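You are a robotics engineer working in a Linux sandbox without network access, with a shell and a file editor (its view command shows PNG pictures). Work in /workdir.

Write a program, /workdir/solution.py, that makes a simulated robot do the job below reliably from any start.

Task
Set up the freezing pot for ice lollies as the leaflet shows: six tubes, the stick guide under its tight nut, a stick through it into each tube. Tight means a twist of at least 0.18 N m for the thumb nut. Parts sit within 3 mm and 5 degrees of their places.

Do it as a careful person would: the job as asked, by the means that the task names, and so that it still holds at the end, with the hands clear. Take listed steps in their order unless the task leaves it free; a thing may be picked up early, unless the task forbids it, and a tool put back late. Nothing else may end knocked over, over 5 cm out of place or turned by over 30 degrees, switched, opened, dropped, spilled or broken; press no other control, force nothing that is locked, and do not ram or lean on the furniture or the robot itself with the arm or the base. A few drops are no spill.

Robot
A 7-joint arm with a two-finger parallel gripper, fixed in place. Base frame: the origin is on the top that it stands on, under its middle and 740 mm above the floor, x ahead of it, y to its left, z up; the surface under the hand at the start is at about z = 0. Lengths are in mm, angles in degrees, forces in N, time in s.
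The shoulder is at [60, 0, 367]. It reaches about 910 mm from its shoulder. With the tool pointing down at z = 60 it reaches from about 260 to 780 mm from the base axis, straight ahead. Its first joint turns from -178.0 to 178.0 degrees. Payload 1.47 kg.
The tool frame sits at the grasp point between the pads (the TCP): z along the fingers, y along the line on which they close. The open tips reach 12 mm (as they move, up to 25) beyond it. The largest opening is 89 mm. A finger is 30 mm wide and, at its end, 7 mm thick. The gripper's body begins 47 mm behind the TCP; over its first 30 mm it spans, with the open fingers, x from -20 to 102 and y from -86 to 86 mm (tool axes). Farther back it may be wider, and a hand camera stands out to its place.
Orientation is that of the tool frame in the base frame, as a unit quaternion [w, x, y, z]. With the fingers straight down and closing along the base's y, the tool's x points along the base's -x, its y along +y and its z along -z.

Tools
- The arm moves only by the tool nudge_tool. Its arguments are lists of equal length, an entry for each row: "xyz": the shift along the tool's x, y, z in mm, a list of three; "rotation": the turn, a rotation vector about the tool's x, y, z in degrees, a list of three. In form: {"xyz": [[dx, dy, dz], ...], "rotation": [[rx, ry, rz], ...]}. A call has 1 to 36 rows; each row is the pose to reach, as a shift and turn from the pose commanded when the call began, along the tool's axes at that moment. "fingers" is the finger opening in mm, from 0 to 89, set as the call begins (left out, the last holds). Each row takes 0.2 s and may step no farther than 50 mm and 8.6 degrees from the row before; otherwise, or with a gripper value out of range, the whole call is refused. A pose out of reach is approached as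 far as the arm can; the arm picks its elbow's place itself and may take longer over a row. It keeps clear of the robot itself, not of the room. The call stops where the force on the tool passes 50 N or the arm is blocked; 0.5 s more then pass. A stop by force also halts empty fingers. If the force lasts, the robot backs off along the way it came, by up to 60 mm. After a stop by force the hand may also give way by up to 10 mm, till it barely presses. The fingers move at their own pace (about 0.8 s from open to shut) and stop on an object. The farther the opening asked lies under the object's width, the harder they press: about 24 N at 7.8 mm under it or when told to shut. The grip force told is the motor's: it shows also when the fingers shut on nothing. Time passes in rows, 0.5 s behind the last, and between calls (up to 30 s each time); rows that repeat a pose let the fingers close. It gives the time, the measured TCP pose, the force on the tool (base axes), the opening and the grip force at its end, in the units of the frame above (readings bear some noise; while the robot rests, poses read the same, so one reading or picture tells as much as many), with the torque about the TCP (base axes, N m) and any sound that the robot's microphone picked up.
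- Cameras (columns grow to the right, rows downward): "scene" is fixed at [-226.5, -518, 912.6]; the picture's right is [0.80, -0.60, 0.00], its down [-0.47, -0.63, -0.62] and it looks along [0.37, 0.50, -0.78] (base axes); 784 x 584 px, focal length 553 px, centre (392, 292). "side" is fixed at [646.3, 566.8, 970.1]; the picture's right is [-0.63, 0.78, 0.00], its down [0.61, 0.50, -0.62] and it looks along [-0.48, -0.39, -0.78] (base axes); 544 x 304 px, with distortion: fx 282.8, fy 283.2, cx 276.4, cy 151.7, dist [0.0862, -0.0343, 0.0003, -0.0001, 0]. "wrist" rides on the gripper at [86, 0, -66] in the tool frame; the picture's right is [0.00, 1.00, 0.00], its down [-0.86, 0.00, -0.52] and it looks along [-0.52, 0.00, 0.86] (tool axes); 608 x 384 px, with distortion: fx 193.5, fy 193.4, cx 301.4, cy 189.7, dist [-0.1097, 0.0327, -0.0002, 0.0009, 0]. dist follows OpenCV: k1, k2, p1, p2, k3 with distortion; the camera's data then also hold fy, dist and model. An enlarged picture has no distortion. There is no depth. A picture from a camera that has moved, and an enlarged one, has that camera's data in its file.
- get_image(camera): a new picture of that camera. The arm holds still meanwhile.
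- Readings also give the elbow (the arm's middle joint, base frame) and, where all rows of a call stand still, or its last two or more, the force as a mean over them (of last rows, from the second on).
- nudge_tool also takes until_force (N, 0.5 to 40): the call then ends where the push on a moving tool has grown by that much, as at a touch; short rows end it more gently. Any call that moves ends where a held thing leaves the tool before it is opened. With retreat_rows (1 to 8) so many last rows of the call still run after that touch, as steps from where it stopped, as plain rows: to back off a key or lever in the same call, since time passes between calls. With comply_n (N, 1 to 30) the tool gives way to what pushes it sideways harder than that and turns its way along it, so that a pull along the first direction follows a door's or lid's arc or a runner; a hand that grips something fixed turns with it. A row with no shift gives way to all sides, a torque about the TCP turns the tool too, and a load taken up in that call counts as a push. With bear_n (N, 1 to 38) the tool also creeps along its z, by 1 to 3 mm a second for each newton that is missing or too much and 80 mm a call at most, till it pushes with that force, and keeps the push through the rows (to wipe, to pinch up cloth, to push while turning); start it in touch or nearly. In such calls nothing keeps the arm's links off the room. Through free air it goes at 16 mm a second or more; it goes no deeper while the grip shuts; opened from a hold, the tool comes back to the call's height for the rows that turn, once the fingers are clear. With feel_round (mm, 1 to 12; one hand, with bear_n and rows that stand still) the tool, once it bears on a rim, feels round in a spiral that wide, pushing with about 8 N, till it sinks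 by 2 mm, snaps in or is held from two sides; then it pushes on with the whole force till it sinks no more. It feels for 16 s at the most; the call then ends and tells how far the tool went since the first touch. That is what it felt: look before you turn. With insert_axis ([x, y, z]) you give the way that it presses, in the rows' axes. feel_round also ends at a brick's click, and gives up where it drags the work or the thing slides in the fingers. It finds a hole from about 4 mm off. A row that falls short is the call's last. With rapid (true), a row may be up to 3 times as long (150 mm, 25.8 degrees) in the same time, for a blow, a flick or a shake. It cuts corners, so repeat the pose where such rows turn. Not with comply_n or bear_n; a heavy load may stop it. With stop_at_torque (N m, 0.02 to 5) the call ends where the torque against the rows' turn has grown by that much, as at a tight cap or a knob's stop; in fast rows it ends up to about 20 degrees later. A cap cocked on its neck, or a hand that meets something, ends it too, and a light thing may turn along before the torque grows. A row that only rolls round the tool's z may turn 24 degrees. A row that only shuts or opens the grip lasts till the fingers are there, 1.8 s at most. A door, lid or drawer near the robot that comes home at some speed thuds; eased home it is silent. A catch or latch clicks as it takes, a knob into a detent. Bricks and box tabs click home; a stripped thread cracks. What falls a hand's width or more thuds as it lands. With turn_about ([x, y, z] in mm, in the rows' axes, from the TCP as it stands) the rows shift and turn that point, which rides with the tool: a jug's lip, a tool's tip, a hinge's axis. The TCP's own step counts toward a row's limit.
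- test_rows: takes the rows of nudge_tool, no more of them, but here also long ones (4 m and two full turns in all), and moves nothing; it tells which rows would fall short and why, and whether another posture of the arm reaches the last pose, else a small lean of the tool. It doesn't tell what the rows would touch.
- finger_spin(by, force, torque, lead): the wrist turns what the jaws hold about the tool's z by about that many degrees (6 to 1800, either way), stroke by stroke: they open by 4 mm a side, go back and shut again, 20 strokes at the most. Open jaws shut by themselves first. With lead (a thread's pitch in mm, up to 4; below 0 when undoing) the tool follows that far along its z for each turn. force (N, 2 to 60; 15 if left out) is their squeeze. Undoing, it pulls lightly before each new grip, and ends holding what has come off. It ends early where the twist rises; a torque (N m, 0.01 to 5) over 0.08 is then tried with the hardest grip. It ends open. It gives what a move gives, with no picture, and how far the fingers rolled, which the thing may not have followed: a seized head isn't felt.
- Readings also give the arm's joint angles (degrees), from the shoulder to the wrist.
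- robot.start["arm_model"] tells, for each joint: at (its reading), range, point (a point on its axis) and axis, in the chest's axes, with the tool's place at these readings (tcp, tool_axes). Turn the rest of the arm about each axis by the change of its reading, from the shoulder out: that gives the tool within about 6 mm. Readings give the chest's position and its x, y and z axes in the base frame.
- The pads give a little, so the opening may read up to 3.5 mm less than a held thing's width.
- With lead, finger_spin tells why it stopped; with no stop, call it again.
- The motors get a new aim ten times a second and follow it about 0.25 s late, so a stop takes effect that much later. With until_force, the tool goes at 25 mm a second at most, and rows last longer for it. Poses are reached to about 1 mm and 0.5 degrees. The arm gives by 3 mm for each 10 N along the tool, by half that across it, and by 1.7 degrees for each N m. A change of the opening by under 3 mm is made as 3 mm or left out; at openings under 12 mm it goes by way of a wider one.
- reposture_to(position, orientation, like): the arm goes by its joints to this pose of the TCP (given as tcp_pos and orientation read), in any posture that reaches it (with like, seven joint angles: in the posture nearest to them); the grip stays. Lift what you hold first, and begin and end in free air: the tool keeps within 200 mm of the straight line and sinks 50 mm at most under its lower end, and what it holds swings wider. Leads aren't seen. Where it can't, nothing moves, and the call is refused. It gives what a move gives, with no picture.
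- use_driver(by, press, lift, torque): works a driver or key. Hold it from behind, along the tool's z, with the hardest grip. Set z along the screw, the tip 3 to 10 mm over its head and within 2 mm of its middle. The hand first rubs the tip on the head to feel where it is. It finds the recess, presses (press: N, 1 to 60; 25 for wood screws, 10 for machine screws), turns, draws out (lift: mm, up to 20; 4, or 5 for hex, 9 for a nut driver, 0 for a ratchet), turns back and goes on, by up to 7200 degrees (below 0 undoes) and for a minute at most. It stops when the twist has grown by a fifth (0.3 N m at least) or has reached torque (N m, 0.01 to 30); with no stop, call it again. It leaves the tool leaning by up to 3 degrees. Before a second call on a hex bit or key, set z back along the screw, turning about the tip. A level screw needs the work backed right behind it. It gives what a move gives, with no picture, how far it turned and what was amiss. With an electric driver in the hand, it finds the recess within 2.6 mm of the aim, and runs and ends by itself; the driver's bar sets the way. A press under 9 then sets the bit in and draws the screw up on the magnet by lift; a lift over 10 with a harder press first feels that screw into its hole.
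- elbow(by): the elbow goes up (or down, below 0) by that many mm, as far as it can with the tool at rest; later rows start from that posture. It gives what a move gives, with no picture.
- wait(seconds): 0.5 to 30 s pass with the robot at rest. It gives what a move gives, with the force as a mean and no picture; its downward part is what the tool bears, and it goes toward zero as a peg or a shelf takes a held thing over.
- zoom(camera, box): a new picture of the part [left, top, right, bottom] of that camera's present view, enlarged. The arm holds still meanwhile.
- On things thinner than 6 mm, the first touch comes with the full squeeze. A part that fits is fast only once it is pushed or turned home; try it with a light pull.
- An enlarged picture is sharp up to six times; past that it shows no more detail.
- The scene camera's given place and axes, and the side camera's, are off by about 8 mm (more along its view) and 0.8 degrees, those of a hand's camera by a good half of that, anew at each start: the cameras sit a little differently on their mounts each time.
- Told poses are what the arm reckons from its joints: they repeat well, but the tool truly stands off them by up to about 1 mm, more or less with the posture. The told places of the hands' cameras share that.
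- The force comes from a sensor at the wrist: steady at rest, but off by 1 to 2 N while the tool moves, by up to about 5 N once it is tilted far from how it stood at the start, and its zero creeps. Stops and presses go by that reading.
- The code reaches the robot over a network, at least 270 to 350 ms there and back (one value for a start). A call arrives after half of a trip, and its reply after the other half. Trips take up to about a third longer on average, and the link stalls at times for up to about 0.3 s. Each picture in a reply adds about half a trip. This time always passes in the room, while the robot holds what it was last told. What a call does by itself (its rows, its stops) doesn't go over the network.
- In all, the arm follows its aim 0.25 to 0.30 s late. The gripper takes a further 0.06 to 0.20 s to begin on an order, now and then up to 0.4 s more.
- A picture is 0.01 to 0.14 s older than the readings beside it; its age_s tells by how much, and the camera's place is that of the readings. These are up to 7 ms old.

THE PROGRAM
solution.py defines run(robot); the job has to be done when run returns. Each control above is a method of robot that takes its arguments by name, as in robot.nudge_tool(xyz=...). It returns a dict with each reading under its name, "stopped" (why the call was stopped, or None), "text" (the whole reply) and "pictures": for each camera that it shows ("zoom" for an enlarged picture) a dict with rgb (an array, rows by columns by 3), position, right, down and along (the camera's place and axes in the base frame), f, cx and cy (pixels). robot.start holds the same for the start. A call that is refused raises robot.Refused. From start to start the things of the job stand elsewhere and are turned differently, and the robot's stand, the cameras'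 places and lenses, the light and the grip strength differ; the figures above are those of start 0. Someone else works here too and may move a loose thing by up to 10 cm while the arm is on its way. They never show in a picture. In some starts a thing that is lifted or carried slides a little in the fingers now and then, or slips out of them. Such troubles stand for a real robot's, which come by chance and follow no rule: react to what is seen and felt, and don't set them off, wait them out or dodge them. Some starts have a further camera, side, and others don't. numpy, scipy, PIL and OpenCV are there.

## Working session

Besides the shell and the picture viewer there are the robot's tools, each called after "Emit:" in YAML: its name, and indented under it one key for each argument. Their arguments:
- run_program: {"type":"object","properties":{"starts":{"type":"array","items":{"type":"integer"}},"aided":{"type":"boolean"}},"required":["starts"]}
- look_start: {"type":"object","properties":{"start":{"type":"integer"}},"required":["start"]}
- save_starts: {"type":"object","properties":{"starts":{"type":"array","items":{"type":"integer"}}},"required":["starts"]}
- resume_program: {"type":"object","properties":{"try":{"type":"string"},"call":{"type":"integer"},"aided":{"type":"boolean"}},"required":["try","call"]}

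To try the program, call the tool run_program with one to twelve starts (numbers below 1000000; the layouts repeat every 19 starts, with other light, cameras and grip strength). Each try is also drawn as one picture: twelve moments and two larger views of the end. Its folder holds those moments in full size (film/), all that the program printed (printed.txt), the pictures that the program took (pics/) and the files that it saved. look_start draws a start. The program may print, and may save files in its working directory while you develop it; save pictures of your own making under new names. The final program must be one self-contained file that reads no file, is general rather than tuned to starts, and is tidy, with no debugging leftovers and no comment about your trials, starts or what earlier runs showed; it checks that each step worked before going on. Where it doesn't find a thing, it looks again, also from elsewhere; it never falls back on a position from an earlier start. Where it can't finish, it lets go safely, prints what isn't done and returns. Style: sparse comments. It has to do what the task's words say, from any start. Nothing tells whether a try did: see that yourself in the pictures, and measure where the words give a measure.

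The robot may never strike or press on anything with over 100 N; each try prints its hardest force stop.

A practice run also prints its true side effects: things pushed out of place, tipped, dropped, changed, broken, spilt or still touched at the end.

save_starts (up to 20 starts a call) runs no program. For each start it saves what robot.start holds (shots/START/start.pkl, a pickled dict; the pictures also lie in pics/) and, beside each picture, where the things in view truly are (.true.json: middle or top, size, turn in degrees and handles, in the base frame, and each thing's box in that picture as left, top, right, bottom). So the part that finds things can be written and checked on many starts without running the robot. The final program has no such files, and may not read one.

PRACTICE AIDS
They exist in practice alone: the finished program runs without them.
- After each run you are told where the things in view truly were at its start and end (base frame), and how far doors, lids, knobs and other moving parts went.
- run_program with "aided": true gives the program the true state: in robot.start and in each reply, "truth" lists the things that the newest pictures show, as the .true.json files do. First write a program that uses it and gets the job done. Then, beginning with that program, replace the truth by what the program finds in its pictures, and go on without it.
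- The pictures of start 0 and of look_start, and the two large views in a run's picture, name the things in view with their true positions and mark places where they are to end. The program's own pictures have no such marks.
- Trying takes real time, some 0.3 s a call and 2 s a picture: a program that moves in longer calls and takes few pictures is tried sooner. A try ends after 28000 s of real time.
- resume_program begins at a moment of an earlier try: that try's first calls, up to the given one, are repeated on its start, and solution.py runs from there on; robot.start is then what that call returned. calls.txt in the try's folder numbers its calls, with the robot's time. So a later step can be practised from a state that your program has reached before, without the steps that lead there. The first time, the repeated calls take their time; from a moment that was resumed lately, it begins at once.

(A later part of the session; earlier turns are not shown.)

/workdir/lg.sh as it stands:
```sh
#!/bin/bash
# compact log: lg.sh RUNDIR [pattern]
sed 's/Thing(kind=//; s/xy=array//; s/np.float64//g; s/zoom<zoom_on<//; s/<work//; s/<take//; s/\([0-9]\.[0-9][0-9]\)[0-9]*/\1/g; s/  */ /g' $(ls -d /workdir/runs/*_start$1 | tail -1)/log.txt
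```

```bash
cd /workdir; show(){ ./lg.sh $1 | grep -v 'overview' | grep -B$3 -A$4 -m${5:-1} "$2" | cut -c1-200; echo ------; }; show 76 'missed the nut' 8 1; show 51 'left the tool; the' 1 0;  show 51 'PRINT Trouble: a move' 9 0; show 51 'nut cannot' 2 0; ./lg.sh 78 | grep mount; ./lg.sh 72 | grep -v '^#' | grep -B2 -A1 'PRINT' | cut -c1-180
```

```text
#211 413s swing<travel<pick<fit_nut [183.1,-27.7,131.9,-19.9,-30.2,0.3] F[-0.1,-0.2,-0.6] T0.01 w50.0 [-15,-16,-1,171,2,55,2] 
#212 pic46 look_at<pick [('b nut',[180,-27,7],-96,0)]
close 'nut', ([178., -26.]), yaw=(0.0)) -> [179.43 -26.8 ] 8.4 1.0 0.97
#213 415s move<pick<fit_nut [184.3,-29.6,132.1,-29.9,-30.1,0.4] F[-0.1,-0.4,-0.4] T-0.01 w50.0 [-18,-16,-3,171,5,54,5] 
#214 416s move<pick<fit_nut [183.8,-30.0,66.3,-29.8,-30.2,0.2] F[-0.4,-0.3,-0.5] T0.0 w50.0 [-16,6,-3,170,10,34,1] 
#215 419s feel<pick<fit_nut [184.9,-29.7,32.1,-30.1,-29.8,-0.2] F[0.0,-0.2,-0.2] T0.01 w50.0 [-17,17,0,168,15,25,-2] 
#216 420s grip<pick<fit_nut [184.6,-29.6,31.9,-30.1,-29.8,-0.2] F[-0.4,-0.2,-0.5] T0.0 w0.0 [-17,17,0,168,15,25,-2] 
#217 422s grip<pick<fit_nut [184.7,-29.6,31.9,-30.1,-29.8,-0.2] F[-0.3,-0.4,-0.6] T-0.01 w49.7 [-17,17,0,168,15,25,-2] 
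PRINT Trouble: the fingers missed the nut
#218 423s grip<back_off [184.7,-29.6,31.8,-30.1,-29.8,-0.2] F[-0.3,-0.1,-0.6] T0.01 w62.3 [-17,17,0,168,15,25,-2] 
------
#48 83s grip<pick<fit_tube [285.9,403.5,81.7,59.9,-0.0,-0.3] F[0.3,0.2,0.2] T-0.01 w25.5 [62,26,-1,130,0,24,1] 
#49 85s move<pick<fit_tube [286.1,403.7,155.7,60.0,0.1,-0.2] F[-0.2,0.2,0.6] T-0.01 w0.0 [61,15,-1,130,0,35,1] stopped in row 6: the held thing left the tool; the commande 
------
#42 73s grip<pick<fit_tube [270.6,156.4,219.8,36.5,-0.1,-0.1] F[-0.1,0.2,0.4] T0.0 w43.9 [36,-34,1,166,0,48,0] 
#43 75s swing<travel<pick<fit_tube [285.6,406.5,181.9,60.0,0.1,0.1] F[-0.1,-0.1,0.7] T0.0 w43.9 [63,12,-2,129,1,40,0] 
#44 pic14 look_at<pick [(' tube',[287,404,38],52,0)]
close 'tube', ([286., 406.]), yaw=(0.0)) -> [285.79 403.1 ] -0.0 1.0 1.0
#45 77s move<pick<fit_tube [285.9,403.4,181.8,59.9,0.1,0.1] F[0.2,0.4,0.5] T0.0 w43.9 [62,11,-2,129,1,39,0] 
#46 78s move<pick<fit_tube [285.5,402.7,123.7,59.9,0.1,0.1] F[-0.1,0.3,0.5] T-0.01 w43.9 [62,19,-1,131,1,30,0] 
#47 81s feel<pick<fit_tube [285.8,403.6,81.9,59.9,0.1,0.1] F[0.0,0.1,0.4] T-0.01 w43.9 [61,26,-1,130,1,24,0] 
#48 83s grip<pick<fit_tube [285.9,403.5,81.7,59.9,-0.0,-0.3] F[0.3,0.2,0.2] T-0.01 w25.5 [62,26,-1,130,0,24,1] 
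#49 85s move<pick<fit_tube [286.1,403.7,155.7,60.0,0.1,-0.2] F[-0.2,0.2,0.6] T-0.01 w0.0 [61,15,-1,130,0,35,1] stopped in row 6: the held thing left the tool; the commande 
PRINT Trouble: a move did not arrive (stopped in row 6: the held thing left the tool; the commanded pose is now the measured one)
------
#216 pic51 look_at<pick [('b nut',[378,630,7],-144,0)]
close 'nut', ([376., 628.]), yaw=(0.0)) -> [378.38 630.4 ] 13.7 0.37 0.32
PRINT Trouble: the nut cannot be made out
------
mount [ 2.27 -3.33 -11.75 0.46 0.57 0.07] 0.84
mount [ 2.73 -3.76 -11.97 0.39 0.45 0.12] 0.84
mount [ 4.29 -6.29 -13.06 -0.11 0.11 0.24] 0.87
mount [ 2.72 -4.15 -12.17 0.31 0.39 0.31] 0.88
#438 807s turn<tighten_nut [534.8,-258.2,127.3,-30.4,0.2,0.2] F[1.7,1.5,1.6] T-0.1 w32.4 [-16,31,-14,112,11,39,-6] stopped in row 12: the torque grew by the amount asked; the 
insert tube 1 0 [266.27 239.62] 8.5
pot 'pot', ([269.49, 183.54]), yaw=(33.69)) 0.94 [ 0.47 0. -0.39 -0.25 -0.42 -0.39] [0. 0. 0.48 0.6 0.9 0.94]
PRINT Trouble: a tube is not in its hole
pot 'pot', ([269.91, 183.45]), yaw=(-26.34)) 0.94 [-0.44 0.44 0.47 -0.44 -0.58 -0.56] [0.99 0. 0. 0.58 0.65 0.95]
--
covered 'pot', ([269.96, 183.59]), yaw=(-26.58)) 0.75 False [0. 0. 0. 0. 0. 0.]
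close 'nut', ([139., 358.]), yaw=(0.0)) -> [132.36 358.71] 2.5 0.71 0.98
PRINT Trouble: the fingers missed the nut
covered 'pot', ([269.54, 183.51]), yaw=(-26.61)) 0.73 False [0. 0. 0. 0. 0. 0.]
--
covered 'pot', ([270.05, 183.82]), yaw=(-26.55)) 0.74 False [0. 0. 0. 0. 0. 0.]
insert nut None -3 [267.79 181.84] 109.4
PRINT Trouble: the nut does not go into its place
covered 'pot', ([270.01, 183.69]), yaw=(-26.50)) 0.74 False [0. 0. 0. 0. 0. 0.]
--
slot [ 222.6 -239.07] 0.03
slot [ 202.58 -199.89] 0.22
PRINT Trouble: it found no way there; nothing moved
```

```bash
cd /workdir && ls -la . src && wc -l src/*.py && cat build.sh lg.sh && cat src/a_geo.py src/b_view.py
```

```text
.:
total 228
drwxr-xr-x  8 agent agent  4096 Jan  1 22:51 .
drwxr-xr-x 22 root  root   4096 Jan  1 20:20 ..
drwxr-xr-x  2 agent agent  4096 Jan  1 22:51 __pycache__
-rw-r--r--  1 agent agent  4891 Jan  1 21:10 base.py
-rwxr-xr-x  1 agent agent   238 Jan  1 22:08 build.sh
-rw-r--r--  1 agent agent  1530 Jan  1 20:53 cal.pkl
-rw-r--r--  1 agent agent  1347 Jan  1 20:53 cal.py
-rw-r--r--  1 agent agent   922 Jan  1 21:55 cal2.pkl
-rw-r--r--  1 agent agent  1642 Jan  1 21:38 col.py
-rw-r--r--  1 agent agent  5887 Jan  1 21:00 collect1.py
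-rw-r--r--  1 agent agent  9375 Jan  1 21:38 exp1.py
-rw-r--r--  1 agent agent  2445 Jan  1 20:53 geo.py
-rw-r--r--  1 agent agent  1094 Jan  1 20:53 geo2.py
-rw-r--r--  1 agent agent   537 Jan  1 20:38 kin.py
-rwxr-xr-x  1 agent agent   242 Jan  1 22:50 lg.sh
-rw-r--r--  1 agent agent  1241 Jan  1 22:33 lib.py
-rw-r--r--  1 agent agent   681 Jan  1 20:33 mont.py
drwxr-xr-x  2 agent agent  4096 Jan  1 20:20 pics
drwxr-xr-x 40 agent agent  4096 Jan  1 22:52 runs
drwxr-xr-x 41 agent agent  4096 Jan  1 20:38 shots
-rw-r--r--  1 agent agent   353 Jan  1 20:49 show.py
-rw-r--r--  1 agent agent   912 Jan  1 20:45 sil.py
-rw-r--r--  1 agent agent 60381 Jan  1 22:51 solution.py
drwxr-xr-x  2 agent agent  4096 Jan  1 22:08 src
drwxr-xr-x  3 agent agent  4096 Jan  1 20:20 start0
-rw-r--r--  1 agent agent   933 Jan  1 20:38 summ.py
-rw-r--r--  1 agent agent  1339 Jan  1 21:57 t1.py
-rw-r--r--  1 agent agent   960 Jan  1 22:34 t10.py
-rw-r--r--  1 agent agent   974 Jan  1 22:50 t11.py
-rw-r--r--  1 agent agent   437 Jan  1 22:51 t12.py
-rw-r--r--  1 agent agent   578 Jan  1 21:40 t2.py
-rw-r--r--  1 agent agent   638 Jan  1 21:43 t3.py
-rw-r--r--  1 agent agent   857 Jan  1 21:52 t4.py
-rw-r--r--  1 agent agent   996 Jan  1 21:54 t5.py
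-rw-r--r--  1 agent agent   698 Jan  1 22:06 t6.py
-rw-r--r--  1 agent agent  1502 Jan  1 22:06 t7.py
-rw-r--r--  1 agent agent   679 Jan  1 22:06 t8.py
-rw-r--r--  1 agent agent   797 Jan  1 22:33 t9.py
-rw-r--r--  1 agent agent  2401 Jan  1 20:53 vis.py

src:
total 84
drwxr-xr-x 2 agent agent  4096 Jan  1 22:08 .
drwxr-xr-x 8 agent agent  4096 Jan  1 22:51 ..
-rw-r--r-- 1 agent agent  1930 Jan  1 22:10 a_geo.py
-rw-r--r-- 1 agent agent  9612 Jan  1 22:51 b_view.py
-rw-r--r-- 1 agent agent  7346 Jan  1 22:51 c_fit.py
-rw-r--r-- 1 agent agent  9335 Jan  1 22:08 d_arm.py
-rw-r--r-- 1 agent agent  3574 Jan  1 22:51 d_plan.py
-rw-r--r-- 1 agent agent 12467 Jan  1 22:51 e_job.py
-rw-r--r-- 1 agent agent 13617 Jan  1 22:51 f_steps.py
-rw-r--r-- 1 agent agent  2500 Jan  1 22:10 z_debug.py
   71 src/a_geo.py
  189 src/b_view.py
  163 src/c_fit.py
  204 src/d_arm.py
   76 src/d_plan.py
  228 src/e_job.py
  305 src/f_steps.py
   41 src/z_debug.py
 1277 total
#!/bin/bash
cd /workdir; if [ "$1" = final ]; then cat src/[a-y]_*.py | grep -v '^ *log(' > solution.py; else cat src/*.py > solution.py; fi; python -m pyflakes solution.py 2>/dev/null; python -m py_compile solution.py; wc -l solution.py
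#!/bin/bash
# compact log: lg.sh RUNDIR [pattern]
sed 's/Thing(kind=//; s/xy=array//; s/np.float64//g; s/zoom<zoom_on<//; s/<work//; s/<take//; s/\([0-9]\.[0-9][0-9]\)[0-9]*/\1/g; s/  */ /g' $(ls -d /workdir/runs/*_start$1 | tail -1)/log.txt
"""Sets up the freezing pot: six tubes, the stick guide, its nut and six sticks.

Lengths are in mm and angles in degrees. A pose is [x, y, z, yaw, tilt, roll]; at zero the tool
points down with its camera toward +x, and a positive tilt raises the camera.
"""
from dataclasses import dataclass
from itertools import product

import cv2
import numpy as np
from scipy import ndimage
from scipy.optimize import least_squares
from scipy.spatial.transform import Rotation

AXIS = np.array([60., 0.])
SHOULDER_Z, UPPER_ARM, FOREARM, WRIST_OFFSET, HAND_LENGTH = 367, 297.7, 351.2, 76, 247
FLIP = np.diag([1., -1., -1.])
UP = np.array([0., 0., 1.])

RING, POT_RADIUS, HOLE_RADIUS, POT_TOP, STUD_TOP = 56, 90, 14.7, 58, 112
HEIGHT = dict(tube=76, guide=12, nut=14, stick=120)
SEAT = dict(tube=8, guide=85.5, nut=105, stick=12)
PITCH, TIGHT, NUT_GRIP_Z = 1.25, .27, 127
SLOTS = list(product((-22, 22), (-45, 0, 45)))
SURVEY_Z = 350
WORKSPACE = (420, 0), (560, 860)
LEAFLET_LEAN = np.tan(np.radians(30))


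class Trouble(Exception):
    """A step did not go as planned."""


def unit(angle):
    a = np.radians(angle)
    return np.stack([np.cos(a), np.sin(a)], -1)


def wrap(angle, period=360):
    return (angle + period / 2) % period - period / 2


def bearing(v):
    return np.degrees(np.arctan2(v[1], v[0]))


def polar(p):
    d = np.asarray(p)[:2] - AXIS
    return bearing(d), np.hypot(*d)


def ramp(x, low, high):
    return np.clip((x - low) / (high - low), 0, 1)


def pose(xy, z, yaw, tilt=0):
    return np.array([xy[0], xy[1], z, yaw, tilt, 0], float)


def moved(q, shift):
    return np.r_[q[:3] + shift, q[3:]]


def frame(q):
    return Rotation.from_euler('ZYX', [q[3], -q[4], q[5]], degrees=True).as_matrix() @ FLIP


def local(points, xy, yaw):
    """Table coordinates along and across a thing that stands at xy, turned by yaw."""
    d = np.asarray(points)[..., :2] - xy
    return d @ unit(yaw), d @ unit(yaw + 90)


class Camera:
    """What has been learnt about the wrist camera: mounting error, table colour, fingers in view."""

    def __init__(self):
        self.mount = np.zeros(6)
        self.table = np.zeros(3, np.float32)
        self.fingers = None


class View:
    def __init__(self, picture, camera, wide=False):
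        self.camera, self.wide = camera, wide
        self.rgb = picture['rgb'].astype(np.float32)
        u, _, vt = np.linalg.svd(np.array([picture['right'], picture['down'], picture['along']]).T)
        self.told = np.array(picture['position'], float), u @ vt
        self.focal = np.array([picture['f'], picture.get('fy', picture['f'])])
        self.centre = np.array([picture['cx'], picture['cy']]) - .5
        self.dist = picture.get('dist')
        log = np.log(cv2.GaussianBlur(self.rgb, (0, 0), .7) + 8)
        self.colour = np.stack([log[..., 0] - log[..., 1], log[..., 1] - log[..., 2], log[..., 1]], -1)

    def place(self):
        position, axes = self.told
        mount = self.camera.mount
        return position + axes @ mount[:3], axes @ Rotation.from_rotvec(mount[3:], degrees=True).as_matrix()

    def project(self, points):
        position, axes = self.place()
        d = (np.asarray(points, float) - position) @ axes
        u = d[..., :2] / np.maximum(d[..., 2:], 1e-3)
        if self.dist is not None:
            k1, k2, p1, p2, k3 = self.dist
            x, y = u[..., 0], u[..., 1]
            r2 = np.minimum(x * x + y * y, 4.5)
            gain = 1 + r2 * (k1 + r2 * (k2 + r2 * k3))
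            u = np.stack([x * gain + 2 * p1 * x * y + p2 * (r2 + 2 * x * x),
                          y * gain + 2 * p2 * x * y + p1 * (r2 + 2 * y * y)], -1)
        return u * self.focal + self.centre

    def sample(self, image, points):
        u = np.clip(self.project(points), -10, 5000).astype(np.float32)
        return cv2.remap(image, u[..., 0], u[..., 1], cv2.INTER_LINEAR, borderValue=(np.nan,) * 4)

    def feature(self, name):
        """How much each pixel has the named look, from 0 to 1, judged against the table's colour."""
        red, yellow, light = np.moveaxis(self.colour - self.camera.table, -1, 0)
        looks = dict(
            table=lambda: ramp(abs(red), .09, .05) * ramp(yellow, -.11, -.06) * ramp(yellow, .25, .15) * ramp(light, -1.1, -.8),
            grey=lambda: ramp(yellow, -.06, -.12) * ramp(red, -.3, -.2) * ramp(light, -1.2, -.8),
            red=lambda: ramp(red, .25, .5) * ramp(yellow, .7, .5) * ramp(light, -2.6, -2.2),
            wood=lambda: ramp(red, .07, .12) * ramp(red, .45, .3) * ramp(yellow, -.02, .06) * ramp(yellow, .8, .55) * ramp(light, -1.3, -1),
            cane=lambda: ramp(yellow, -.08, 0) * ramp(red, .5, .35) * ramp(light, -1.4, -1),
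            brass=lambda: ramp(yellow, .3, .7) * ramp(red, .6, .45),
            blue=lambda: ramp(yellow, -.3, -.5) * ramp(red, -.1, -.3),
            dark=lambda: ramp(light + red, -.45, -1.2))
        image = looks[name]().astype(np.float32)
        if self.wide and self.camera.fingers is not None:
            image[self.camera.fingers] = np.nan
        return image


def grid(centre, half, step):
    a, b = (c + np.arange(-h, h + step / 2, step) for c, h in zip(centre, np.broadcast_to(half, 2)))
    return np.stack(np.meshgrid(a, b, indexing='ij'), -1)


def at_height(xy, z):
    return np.concatenate([xy, np.broadcast_to(np.asarray(z, float)[..., None], xy.shape[:-1] + (1,))], -1)


def hidden(boxes, eye, cells, z):
    """Which cells of the level plane z lie behind solids, as seen from the eye."""
    mask, around = np.zeros(cells.shape[:2], np.uint8), unit(np.arange(16) * 22.5 + 11.25)
    step = cells[1, 0, 0] - cells[0, 0, 0]
    for x, y, yaw, half_x, half_y, radius, top in boxes:
        if top > z:
            foot = [x, y] + (around * radius + np.sign(around) * [half_x, half_y]) @ unit([yaw, yaw + 90])
            cast = eye[:2] + (foot - eye[:2]) * (eye[2] - z) / max(eye[2] - top, 20)
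            corners = (np.vstack([foot, cast]) - cells[0, 0])[:, ::-1] / step
            cv2.fillConvexPoly(mask, cv2.convexHull(corners.round().astype(np.int32)), 1)
    return mask > 0


def overhead(views, name, cells, z, boxes=()):
    """The mean of a feature over the views, in the level plane z, and where that plane was seen."""
    maps = np.array([np.where(hidden(boxes, view.place()[0], cells, z), np.nan,
                              view.sample(view.feature(name), at_height(cells, z))) for view in views])
    count = np.isfinite(maps).sum(0)
    mean = np.nansum(maps, 0) / np.maximum(count, min(len(views), 1.6))
    return mean.astype(np.float32), (count > 0).astype(np.float32)


def table_outline(views):
    cells = grid(*WORKSPACE, 8)
    labels = ndimage.label(ndimage.binary_opening(overhead(views, 'table', cells, 0)[0] > .7, iterations=3))[0]
    return cv2.convexHull(cells[labels == np.bincount(labels[labels > 0]).argmax()].astype(np.float32))


def band(inner, outer):
    return lambda x, y: (np.hypot(x, y) >= inner) & (np.hypot(x, y) <= outer)


def spots(centres, radius):
    return lambda x, y: np.min([np.hypot(x - a, y - b) for a, b in centres], 0) <= radius


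def slab(half_x, half_y, y0=0):
    return lambda x, y: (abs(x) <= half_x) & (abs(y - y0) <= half_y)


def border(half_x, half_y, width):
    return lambda x, y: slab(half_x + width, half_y + width)(x, y) & ~slab(half_x, half_y)(x, y)


def on_board(name, along, z, radius):
    return name, z, spots([(a, z * LEAFLET_LEAN - 98) for a in along], radius)


SIXFOLD = unit(np.arange(6) * 60)
BETWEEN = unit(np.arange(6) * 60 + 30)

POT_FACE = [('grey', 58, band(76, 86)), ('-grey', 58, band(95, 104))]
GUIDE_FACE = [('red', 12, spots(np.r_[30 * SIXFOLD, 42 * SIXFOLD], 5)), ('-red', 12, spots(48 * BETWEEN, 10))]

# For each kind: its radius, the turn after which it looks the same, the search step, the least score, and
# the regions that mark it as (feature, height, shape). A leading minus asks for the feature's absence.
TEMPLATES = {
    'pot': (105, 60, 4, .25, POT_FACE + [('grey', 58, spots(62 * BETWEEN, 8)), ('dark', 58, spots(RING * SIXFOLD, 11))]),
    'filled pot': (105, 60, 4, .25, POT_FACE + [('dark', 84, spots(RING * SIXFOLD, 9))]),
    'covered pot': (105, 60, 4, .25, POT_FACE + [(name, z + SEAT['guide'], shape) for name, z, shape in GUIDE_FACE]),
    'leaflet': (220, 360, 10, .001, [
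        on_board('red', [51], 190, 24), on_board('red', [-27], 79, 24), on_board('red', [126], 58, 24),
        on_board('-red', [-150, -40, 140], 225, 24), on_board('-red', [-90, 50], 68, 20), on_board('blue', [8], 38, 22),
        ('table', 0, slab(205, 10, -120))]),
    'tube block': (120, 180, 6, .5, [('wood', 32, border(76, 47, 7)), ('wood', 32, slab(80, 6)), ('-wood', 32, border(90, 61, 10))]),
    'stick block': (95, 180, 6, .45, [('wood', 38, slab(38, 63)), ('-wood', 38, border(45, 70, 10))]),
    'guide': (70, 60, 4, .3, GUIDE_FACE + [('red', 12, band(13, 19))]),
    'nut': (30, 0, 3, .3, [('brass', 14, band(6, 14)), ('-brass', 14, band(21, 29)), ('-wood', 14, band(24, 30))]),
    'tube': (22, 0, 3, .65, [('dark', 76, band(0, 8)), ('-dark', 76, band(14, 20))]),
    'fallen tube': (60, 180, 4, .4, [('-table', 20, slab(33, 5)), ('grey', 22, slab(33, 4)), ('table', 8, border(44, 19, 9))]),
    'fallen stick': (75, 180, 2, .3, [('-table', 4, slab(55, 1.5)), ('table', 2, border(64, 8, 5))]),
}


def match(kind, views, centre, half, step=None, boxes=()):
    """Where in an area the kind's template fits: (score, place, turn), the best first."""
    radius, period, usual_step, least, regions = TEMPLATES[kind]
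    step = step or usual_step
    pad = int(radius / step) + 1
    cells = grid(centre, np.asarray(half) + pad * step, step)
    offsets = grid((0, 0), pad * step, step)
    planes = {(name.lstrip('-'), z) for name, z, _ in regions}
    maps = {(name, z): overhead(views, name, cells, z, boxes) for name, z in planes}
    best, turn = np.zeros((2,) + cells.shape[:2])
    count = max(1, int(np.radians(period) * radius / (2.5 * step)))
    for yaw in np.arange(count) * period / count:
        score = 1
        for name, z, shape in regions:
            value, seen = maps[name.lstrip('-'), z]
            kernel = shape(*local(offsets, 0, yaw)).astype(np.float32)
            kernel /= kernel.sum()
            value = seen - value if name[0] == '-' else value
            score = score * cv2.filter2D(value, -1, kernel).clip(0) / cv2.filter2D(seen, -1, kernel).clip(.6)
        turn[score > best] = yaw
        best = np.maximum(best, score)
    cells, best, turn = (a[pad:-pad, pad:-pad] for a in (cells, best, turn))
    found = []
    while best.max() > least:
        i = np.unravel_index(best.argmax(), best.shape)
        found.append((best[i], cells[i], turn[i]))
        best[np.linalg.norm(cells - cells[i], axis=-1) < radius] = 0
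    return found


def learn_colours(camera, views):
    cells = grid((400, 0), (220, 450), 10)
    colours = np.vstack([view.sample(view.colour, at_height(cells, 0)).reshape(-1, 3) for view in views])
    colours = colours[np.isfinite(colours).all(1)]
    colours = colours[colours[:, 2] > np.percentile(colours[:, 2], 80) - .5]
    table = np.median(colours, 0)
    for _ in range(4):
        table = np.median(colours[np.abs(colours - table)[:, :2].max(1) < .05], 0)
    camera.table = table
    fingers = np.percentile([view.colour[..., 2] for view in views], 80, axis=0) < table[2] - .9
    fingers[:int(views[0].centre[1])] = False
    fingers[int(views[0].centre[1] + .75 * views[0].focal[1]):] = True
    camera.fingers = ndimage.binary_dilation(fingers, iterations=5)
```

```bash
cd /workdir && cat src/c_fit.py src/d_arm.py
```

```text
# An outline is a list of (points, normals, channel): the channel rises along the normals.
REDNESS, YELLOWNESS, BRIGHTNESS = range(3)


def circle(centre, radius, count=24):
    normals = at_height(unit((np.arange(count) + .5) * 360 / count), 0)
    return centre + radius * normals, normals


def opening(centre, radius):
    return (*circle(np.asarray(centre, float), radius, 36), BRIGHTNESS)


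def silhouette(points, normals, height, eye, channel):
    """Edge of an upright prism against its background: the foot on the near side, else the top."""
    near = ((eye - points) * normals).sum(1) > 0
    return points + np.outer(~near, height * UP), -normals, channel


def tube_outline(eye):
    return [opening(76 * UP, 12)]


def hole_outline(eye):
    return [opening(POT_TOP * UP, HOLE_RADIUS)]


def nut_outline(eye):
    return [silhouette(*circle(0, 16.1, 60), 14, eye, YELLOWNESS)]


def guide_outline(eye):
    points, normals = [], []
    for along in at_height(SIXFOLD, 0):
        rim, outward = circle(RING * along, 9.5)
        keep = outward @ along > -.5
        points.append(rim[keep])
        normals.append(outward[keep])
        for side in np.cross(along, UP), np.cross(UP, along):
            points.append(np.outer(np.arange(28, 44, 4), along) + 6.5 * side)
            normals.append(np.tile(side, (4, 1)))
    return [silhouette(np.vstack(points), np.vstack(normals), 12, eye, REDNESS)]


def block_outline(eye):
    points, normals = [], []
    for normal, depth, length in zip(at_height(unit(np.arange(4) * 90), 0), (40, 65) * 2, (65, 40) * 2):
        spread = np.arange(6 - length, length - 5, 4)
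        points.append(depth * normal + np.outer(spread, np.cross(UP, normal)))
        normals.append(np.tile(normal, (len(spread), 1)))
    return [silhouette(np.vstack(points), np.vstack(normals), 38, eye, REDNESS)]


def pot_outline(eye, empty=range(6), filled=()):
    points, normals = circle(POT_TOP * UP, POT_RADIUS, 120)
    side_seen = ((eye - points) * normals).sum(1) > 0
    return ([(points, np.where(side_seen[:, None], -normals, normals), YELLOWNESS)]
            + [opening([*RING * SIXFOLD[k], POT_TOP], HOLE_RADIUS) for k in empty]
            + [opening([*RING * SIXFOLD[k], SEAT['tube'] + HEIGHT['tube']], 12) for k in filled])


# For each kind: its outline, radius and height.
CLOSE_LOOKS = {'tube': (tube_outline, 14, 76), 'nut': (nut_outline, 17, 14), 'guide': (guide_outline, 66, 12),
               'stick block': (block_outline, 77, 38), 'fallen tube': (None, 42, 26), 'fallen stick': (None, 62, 6)}


def share(view, name, points):
    """The mean of a feature at these points, with those out of view left out."""
    values = view.sample(view.feature(name), points[None])
    return float(np.nansum(values) / max(np.isfinite(values).sum(), 1))


def standing(xy, yaw, z=0):
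    return np.r_[xy, z], Rotation.from_euler('z', yaw, degrees=True).as_matrix()


def find_edges(view, outline, origin, axes, reach):
    """Looks across a placed outline for its edges; gives them in the picture with a weight each."""
    eye = view.place()[0]
    across = np.arange(-reach, reach + .05, .1)
    own, found, normals, weights = [], [], [], []
    for points, outward, channel in outline((eye - origin) @ axes):
        own.append(points)
        points, outward = origin + points @ axes.T, outward @ axes.T
        image = view.rgb[..., 0] if channel == BRIGHTNESS else view.colour[..., channel]
        profiles = view.sample(np.ascontiguousarray(image), points[:, None] + across[:, None] * outward[:, None])
        pixel = np.linalg.norm(points - eye, axis=1) / view.focal[0]
        slopes = ndimage.gaussian_filter1d(np.nan_to_num(profiles), max(1, 8 * pixel.mean()), order=1, mode='nearest')
        best = slopes.argmax(1)
        strength = slopes.max(1) * 10 * pixel / (1.5 if channel == BRIGHTNESS else .008)
        edge = points + across[best, None] * outward
        seen = view.project(edge)
        tangent = view.project(edge + np.cross(outward, axes[:, 2])) - seen
        normal = tangent[:, ::-1] * [1, -1] / np.linalg.norm(tangent, axis=1, keepdims=True).clip(1e-6)
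        sharp = (strength > 1) & (best > 0) & (best < len(across) - 1)
        found.append(seen)
        normals.append(normal * pixel[:, None])
        weights.append(np.where(np.isfinite(profiles).all(1), sharp, np.nan))
    return [np.concatenate(part) for part in (own, found, normals, weights)]


def fit(views, outline, placing, start, stiffness, reaches=(4, 2, 1)):
    """Fits an outline's parameters to edges; also gives the share of the outline that was met."""
    x = start = np.array(start, float)
    for reach in reaches:
        edges = [find_edges(view, outline, *placing(x), reach) for view in views]

        def misfit(x):
            origin, axes = placing(x)
            return np.concatenate([((view.project(origin + own @ axes.T) - seen) * normals).sum(1)[weights > 0]
                                   for view, (own, seen, normals, weights) in zip(views, edges)])

        x = x + least_squares(lambda d: np.r_[misfit(x + d), (x + d - start) * stiffness], np.zeros(len(x)),
                              loss='cauchy', f_scale=reach / 4, max_nfev=30).x
    weights = np.concatenate([e[3] for e in edges])
    return x, (abs(misfit(x)) < .6).sum() / max(np.isfinite(weights).sum(), .6 * len(weights))


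def fit_standing(view, outline, xy, yaw, z=0, reaches=(4, 2, 1)):
    x, met = fit([view], outline, lambda x: standing(x[:2], x[2], z), [*xy, yaw], [0, 0, .02], reaches)
    return x[:2], x[2], met


def fit_lying(view, kind, xy, yaw):
    """Measures a lying part by the strip of its own colour; also gives the share of its length seen."""
    name, z, length = ('grey', 24, 72) if kind == 'fallen tube' else ('wood', 4, 118)
    cells = grid(xy, length, .8)
    coloured = cells[overhead([view], name, cells, z)[0] > .5]
    for _ in range(3):
        along, across = local(coloured, xy, yaw)
        strip = (abs(along) < length / 2 + 14) & (abs(across) < z / 3 + 5)
        if strip.sum() < 100:
            return xy, yaw, 0
        slope, aside = np.polyfit(along[strip], across[strip], 1)
        ends = np.percentile(along[strip], [1, 99])
        xy = xy + ends.mean() * unit(yaw) + (aside + slope * ends.mean()) * unit(yaw + 90)
        yaw += np.degrees(np.arctan(slope))
    return xy, yaw, 1 - abs(np.ptp(ends) / length - 1)


def fit_mount(camera, views, sightings):
    """Finds the camera's mounting error from views of the empty pot, each with its rough place."""
    def holes(xy, yaw):
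        return at_height(xy + RING * unit(yaw + np.arange(6) * 60), POT_TOP)

    def placing(x):
        camera.mount = x[3:]
        return standing(x[:2], x[2])

    def misfit(x):
        placing(x)
        return np.concatenate([(view.project(holes(x[:2], x[2])) - pixels).ravel() * 250 / view.focal[0]
                               for view, pixels in zip(views, seen)] + [x * stiffness])

    xy, yaw = sightings[0]
    seen = [view.project(holes(at, yaw + wrap(turn - yaw, 60))) for view, (at, turn) in zip(views, sightings)]
    stiffness = np.array([0, 0, 0, .1, .1, .1, 1, 1, 1])
    x = least_squares(misfit, np.r_[xy, yaw, camera.mount]).x
    x, met = fit(views, pot_outline, placing, x, stiffness / 2, (3, 1.5, 1))
    placing(x)
    return x[:2], x[2], met


@dataclass(eq=False)
class Thing:
    kind: str
    xy: np.ndarray
    yaw: float = 0.

    def point(self, x, y):
        return self.xy + x * unit(self.yaw) + y * unit(self.yaw + 90)


@dataclass
class Hold:
    """A part in the fingers: its foot in the tool frame, the tilt that sets it level, and its turn."""
    kind: str
    foot: np.ndarray
    tilt: float
    turn: float = 0.

    def tool_pose(self, xy, z, yaw):
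        q = pose(xy, z, yaw, self.tilt)
        return moved(q, -frame(q) @ self.foot)


# Solids are upright rounded boxes: x, y, half length, half width, corner radius, top.
SOLIDS = {
    'tube': [(0, 0, 0, 0, 14, 76)],
    'fallen tube': [(0, 0, 38, 14, 0, 28)],
    'nut': [(0, 0, 0, 0, 17, 14)],
    'guide': [(0, 0, 0, 0, 66, 12)],
    'stick': [(0, 0, 0, 0, 4, 128)],
    'fallen stick': [(0, 0, 60, 3, 0, 6)],
    'tube block': [(0, 0, 85, 56, 0, 32)],
    'stick block': [(0, 0, 40, 65, 0, 38)],
    'pot': [(0, 0, 0, 0, POT_RADIUS, POT_TOP), (0, 0, 0, 0, 15, 86), (0, 0, 0, 0, 11, 98), (0, 0, 0, 0, 4, STUD_TOP)],
    'leaflet': [(0, (z * LEAFLET_LEAN - z / 7) / 2, 210, 97 - (z * LEAFLET_LEAN + z / 7) / 2, 8, z + 18) for z in range(0, 260, 18)],
    'stand': [(-25, 45, 165, 182, 0, 100), (60, 0, 0, 0, 55, 250)]}

LOADS = {
    'tube': [(0, 0, z, 15) for z in (14, 30, 46, 62)],
    'fallen tube': [(x, 0, 14, 14) for x in (-26, 0, 26)],
    'nut': [(*10 * d, 8, 8) for d in SIXFOLD],
    'guide': [(*r * d, 8, 8) for d in SIXFOLD for r in (20, 40, 60)],
    'stick': [(0, 0, z, 5) for z in range(5, 120, 10)],
    'fallen stick': [(x, 0, 3, 4) for x in range(-55, 60, 10)]}


def solids(thing, shapes=None):
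    return [(*thing.point(x, y), thing.yaw, *rest) for x, y, *rest in shapes or SOLIDS[thing.kind]]


def clearance(spheres, boxes):
    d = spheres[:, None, :2] - boxes[:, :2]
    along, across = (abs((d * unit(boxes[:, 2] + turn)).sum(-1)) - boxes[:, 3 + i] for i, turn in enumerate((0, 90)))
    aside = np.hypot(along.clip(0), across.clip(0)) - boxes[:, 5]
    return (np.hypot(aside.clip(0), (spheres[:, None, 2] - boxes[:, 6]).clip(0)) - spheres[:, None, 3]).min()


def fingertips(width):
    """How far the fingertips stand beyond the TCP at this opening."""
    return np.sqrt(55 ** 2 - (width / 2 - 9) ** 2) - 29.1


def hand_spheres(width):
    """The fingers and the rest of the hand as spheres (x, y, z, radius) in the tool frame."""
    tip, half = fingertips(width), width / 2
    knuckle = 44 + .38 * width
    finger = [(x, half + 3.5, tip - back, 4) for x in (-12.5, 0, 12.5) for back in (4, 14, 25, 37)]
    finger += [(x, half + 8, tip - back, 7) for x in (-3, 3) for back in (14, 26, 38)]
    finger += [(0, half + 9 + f * (knuckle - half - 9), tip - 45 - 30 * f, 12 + 5 * f) for f in (0, .33, .66, 1)]
    body = [(0, y, z, r) for y in (-30, 0, 30) for z, r in ((-72, 27), (-100, 34), (-135, 42))]
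    body += [(-42, 0, z, 22) for z in (-96, -114)] + [(62, 0, -110, 17), (95, 0, -85, 27), (0, 0, -180, 45), (0, 0, -235, 55)]
    return np.array(finger + [(x, -y, z, r) for x, y, z, r in finger], float), np.array(body, float)


def chain(joints):
    """The tool's place and axes, the elbow and the wrist for these joint angles."""
    offsets = [(0, 0, 0), (0, 0, 0), (0, 0, 293), (52.5, 0, 0), (-77.5, 0, 342.5), (0, 0, 0), (-76, 0, 97)]
    turns = Rotation.from_rotvec(np.eye(3)[[2, 1, 2, 1, 2, 1, 2]] * np.array(joints)[:, None], degrees=True).as_matrix()
    points, axes = [np.r_[AXIS, SHOULDER_Z]], np.eye(3)
    for offset, turn in zip(offsets, turns):
        points.append(points[-1] + axes @ offset)
        axes = axes @ turn
    return points[-1] + 150 * axes[:, 2], axes * [-1, -1, 1], points[4], points[5]


def posture(q):
    """Joint angles that reach a pose with the elbow upright, or None."""
    axes = frame(q)
    z = axes[:, 2]
    flange = q[:3] - HAND_LENGTH * z - np.r_[AXIS, SHOULDER_Z]
    outward = np.r_[unit(bearing(flange)), 0]
    link = np.cross(z, np.cross(UP, outward))
    for _ in range(8):
        link /= np.linalg.norm(link)
        wrist = flange - WRIST_OFFSET * link
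        span = np.linalg.norm(wrist)
        if not 135 < span < 660:
            return None
        span = min(span, 648)
        lift = np.arccos((UPPER_ARM ** 2 + span ** 2 - FOREARM ** 2) / (2 * UPPER_ARM * span))
        bend = np.arccos((UPPER_ARM ** 2 + FOREARM ** 2 - span ** 2) / (2 * UPPER_ARM * FOREARM))
        shoulder = np.degrees(np.arctan2(np.hypot(*wrist[:2]), wrist[2]) - lift) - 10.16
        elbow = 202.91 - np.degrees(bend)
        forearm = Rotation.from_euler('ZY', [bearing(wrist), shoulder + elbow], degrees=True).as_matrix()
        aside = forearm[:, 2] - (forearm[:, 2] @ z) * z
        if np.linalg.norm(aside) > .02:
            link = aside * np.sign(aside @ link)
    link /= np.linalg.norm(link)
    last = np.array([-link, np.cross(link, z), z]).T
    between = forearm.T @ last
    joints = np.array([bearing(wrist), shoulder, 0, elbow, bearing([between[1, 1], -between[0, 1]]),
                       bearing([between[2, 2], -between[2, 0]]), bearing(last.T @ -axes[:, 0])])
    within = np.linalg.norm(wrist) < 644 and abs(shoulder) < 112 and elbow < 179 and abs(joints[4]) < 130
    if within and -90 < joints[5] < 170 and abs(joints[6]) < 160 and np.linalg.norm(chain(joints)[0] - q[:3]) < 4:
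        return joints
    return None


def room(joints, width, boxes, hold=None):
    """The least gaps to the solids: of the fingers with what they hold, and of the rest of the arm."""
    tcp, axes, elbow, wrist = chain(joints)
    fingers, body = hand_spheres(width)
    if hold:
        load = np.array(LOADS[hold.kind], float)
        load[:, :3] = hold.foot + load[:, :3] @ frame(pose((0, 0), 0, -hold.turn, hold.tilt))
        fingers = np.vstack([fingers, load])
    for spheres in fingers, body:
        spheres[:, :3] = tcp + spheres[:, :3] @ axes.T
    body = np.vstack([body, [(*wrist + f * (elbow - wrist), 55) for f in np.linspace(0, 1, 7)]])
    return clearance(fingers, boxes), min(clearance(body, boxes), (body[:, 2] - body[:, 3]).min())


class Arm:
    """Moves the tool; aim is the pose last commanded, at the one last measured."""

    def __init__(self, robot):
        self.robot = robot
        self.read(robot.start)
        self.aim = self.at

    def read(self, reply):
        self.reply = reply
        self.joints, self.width = np.array(reply['joint angles']), reply['opening']
        self.at = self.pose_of(reply['tcp_pos'], Rotation.from_quat(np.roll(reply['orientation'], -1)).as_matrix())
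        return reply['stopped']

    @staticmethod
    def pose_of(position, axes):
        return np.r_[position, Rotation.from_matrix(axes @ FLIP).as_euler('ZYX', degrees=True) * [1, -1, 1]]

    def rows(self, poses, **options):
        """Goes through the poses; tells why it stopped, if it did."""
        for i in range(0, len(poses), 36):
            part, axes = poses[i:i + 36], frame(self.aim)
            stopped = self.read(self.robot.nudge_tool(
                xyz=[((q[:3] - self.aim[:3]) @ axes).tolist() for q in part],
                rotation=[Rotation.from_matrix(axes.T @ frame(q)).as_rotvec(degrees=True).tolist() for q in part],
                **options))
            short = any(key.startswith('out of reach') for key in self.reply)
            self.aim = self.at if stopped or short else part[-1]
            if stopped:
                return stopped
        return None

    def line(self, q, step):
        change = np.r_[q[:3] - self.aim[:3], wrap(q[3:] - self.aim[3:])]
        count = int(max(np.linalg.norm(change[:3]) / step, np.linalg.norm(change[3:]) / 7)) + 1
        return [self.aim + change * (i + 1) / count for i in range(count)]

    def move(self, q, step=40, **options):
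        """A straight move that has to arrive."""
        stopped = self.rows(self.line(q, step), **options)
        if stopped or np.linalg.norm(self.at[:3] - q[:3]) > 5:
            raise Trouble(f'a move did not arrive ({stopped or "out of reach"})')

    def corrected(self, q):
        """The pose to command so as to be measured at q, given the present tracking error."""
        return q + np.r_[self.aim[:3] - self.at[:3], wrap(self.aim[3:] - self.at[3:])].clip(-2, 2)

    def feel(self, q, force=4, step=4):
        """A straight move that ends at a touch; tells whether it did."""
        stopped = self.rows(self.line(q, step), until_force=force)
        if stopped and 'as much as was asked' not in stopped:
            raise Trouble(stopped)
        return bool(stopped)

    def grip(self, width):
        self.rows([self.aim], fingers=width)

    def swing(self, joints):
        """Goes to a posture along the straight way between the joint angles."""
        start = self.joints
        legs = int(np.abs((joints - start) / [45, 50, 90, 70, 120, 70, 400]).max()) + 1
        for leg in range(1, legs + 1):
            like = start + (joints - start) * leg / legs
            position, axes = chain(like)[:2]
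            stopped = self.read(self.robot.reposture_to(
                position=position.tolist(), orientation=np.roll(Rotation.from_matrix(axes).as_quat(), 1).tolist(),
                like=like.tolist()))
            self.aim = self.at if stopped else self.pose_of(position, axes)
            if stopped:
                raise Trouble(stopped)
```

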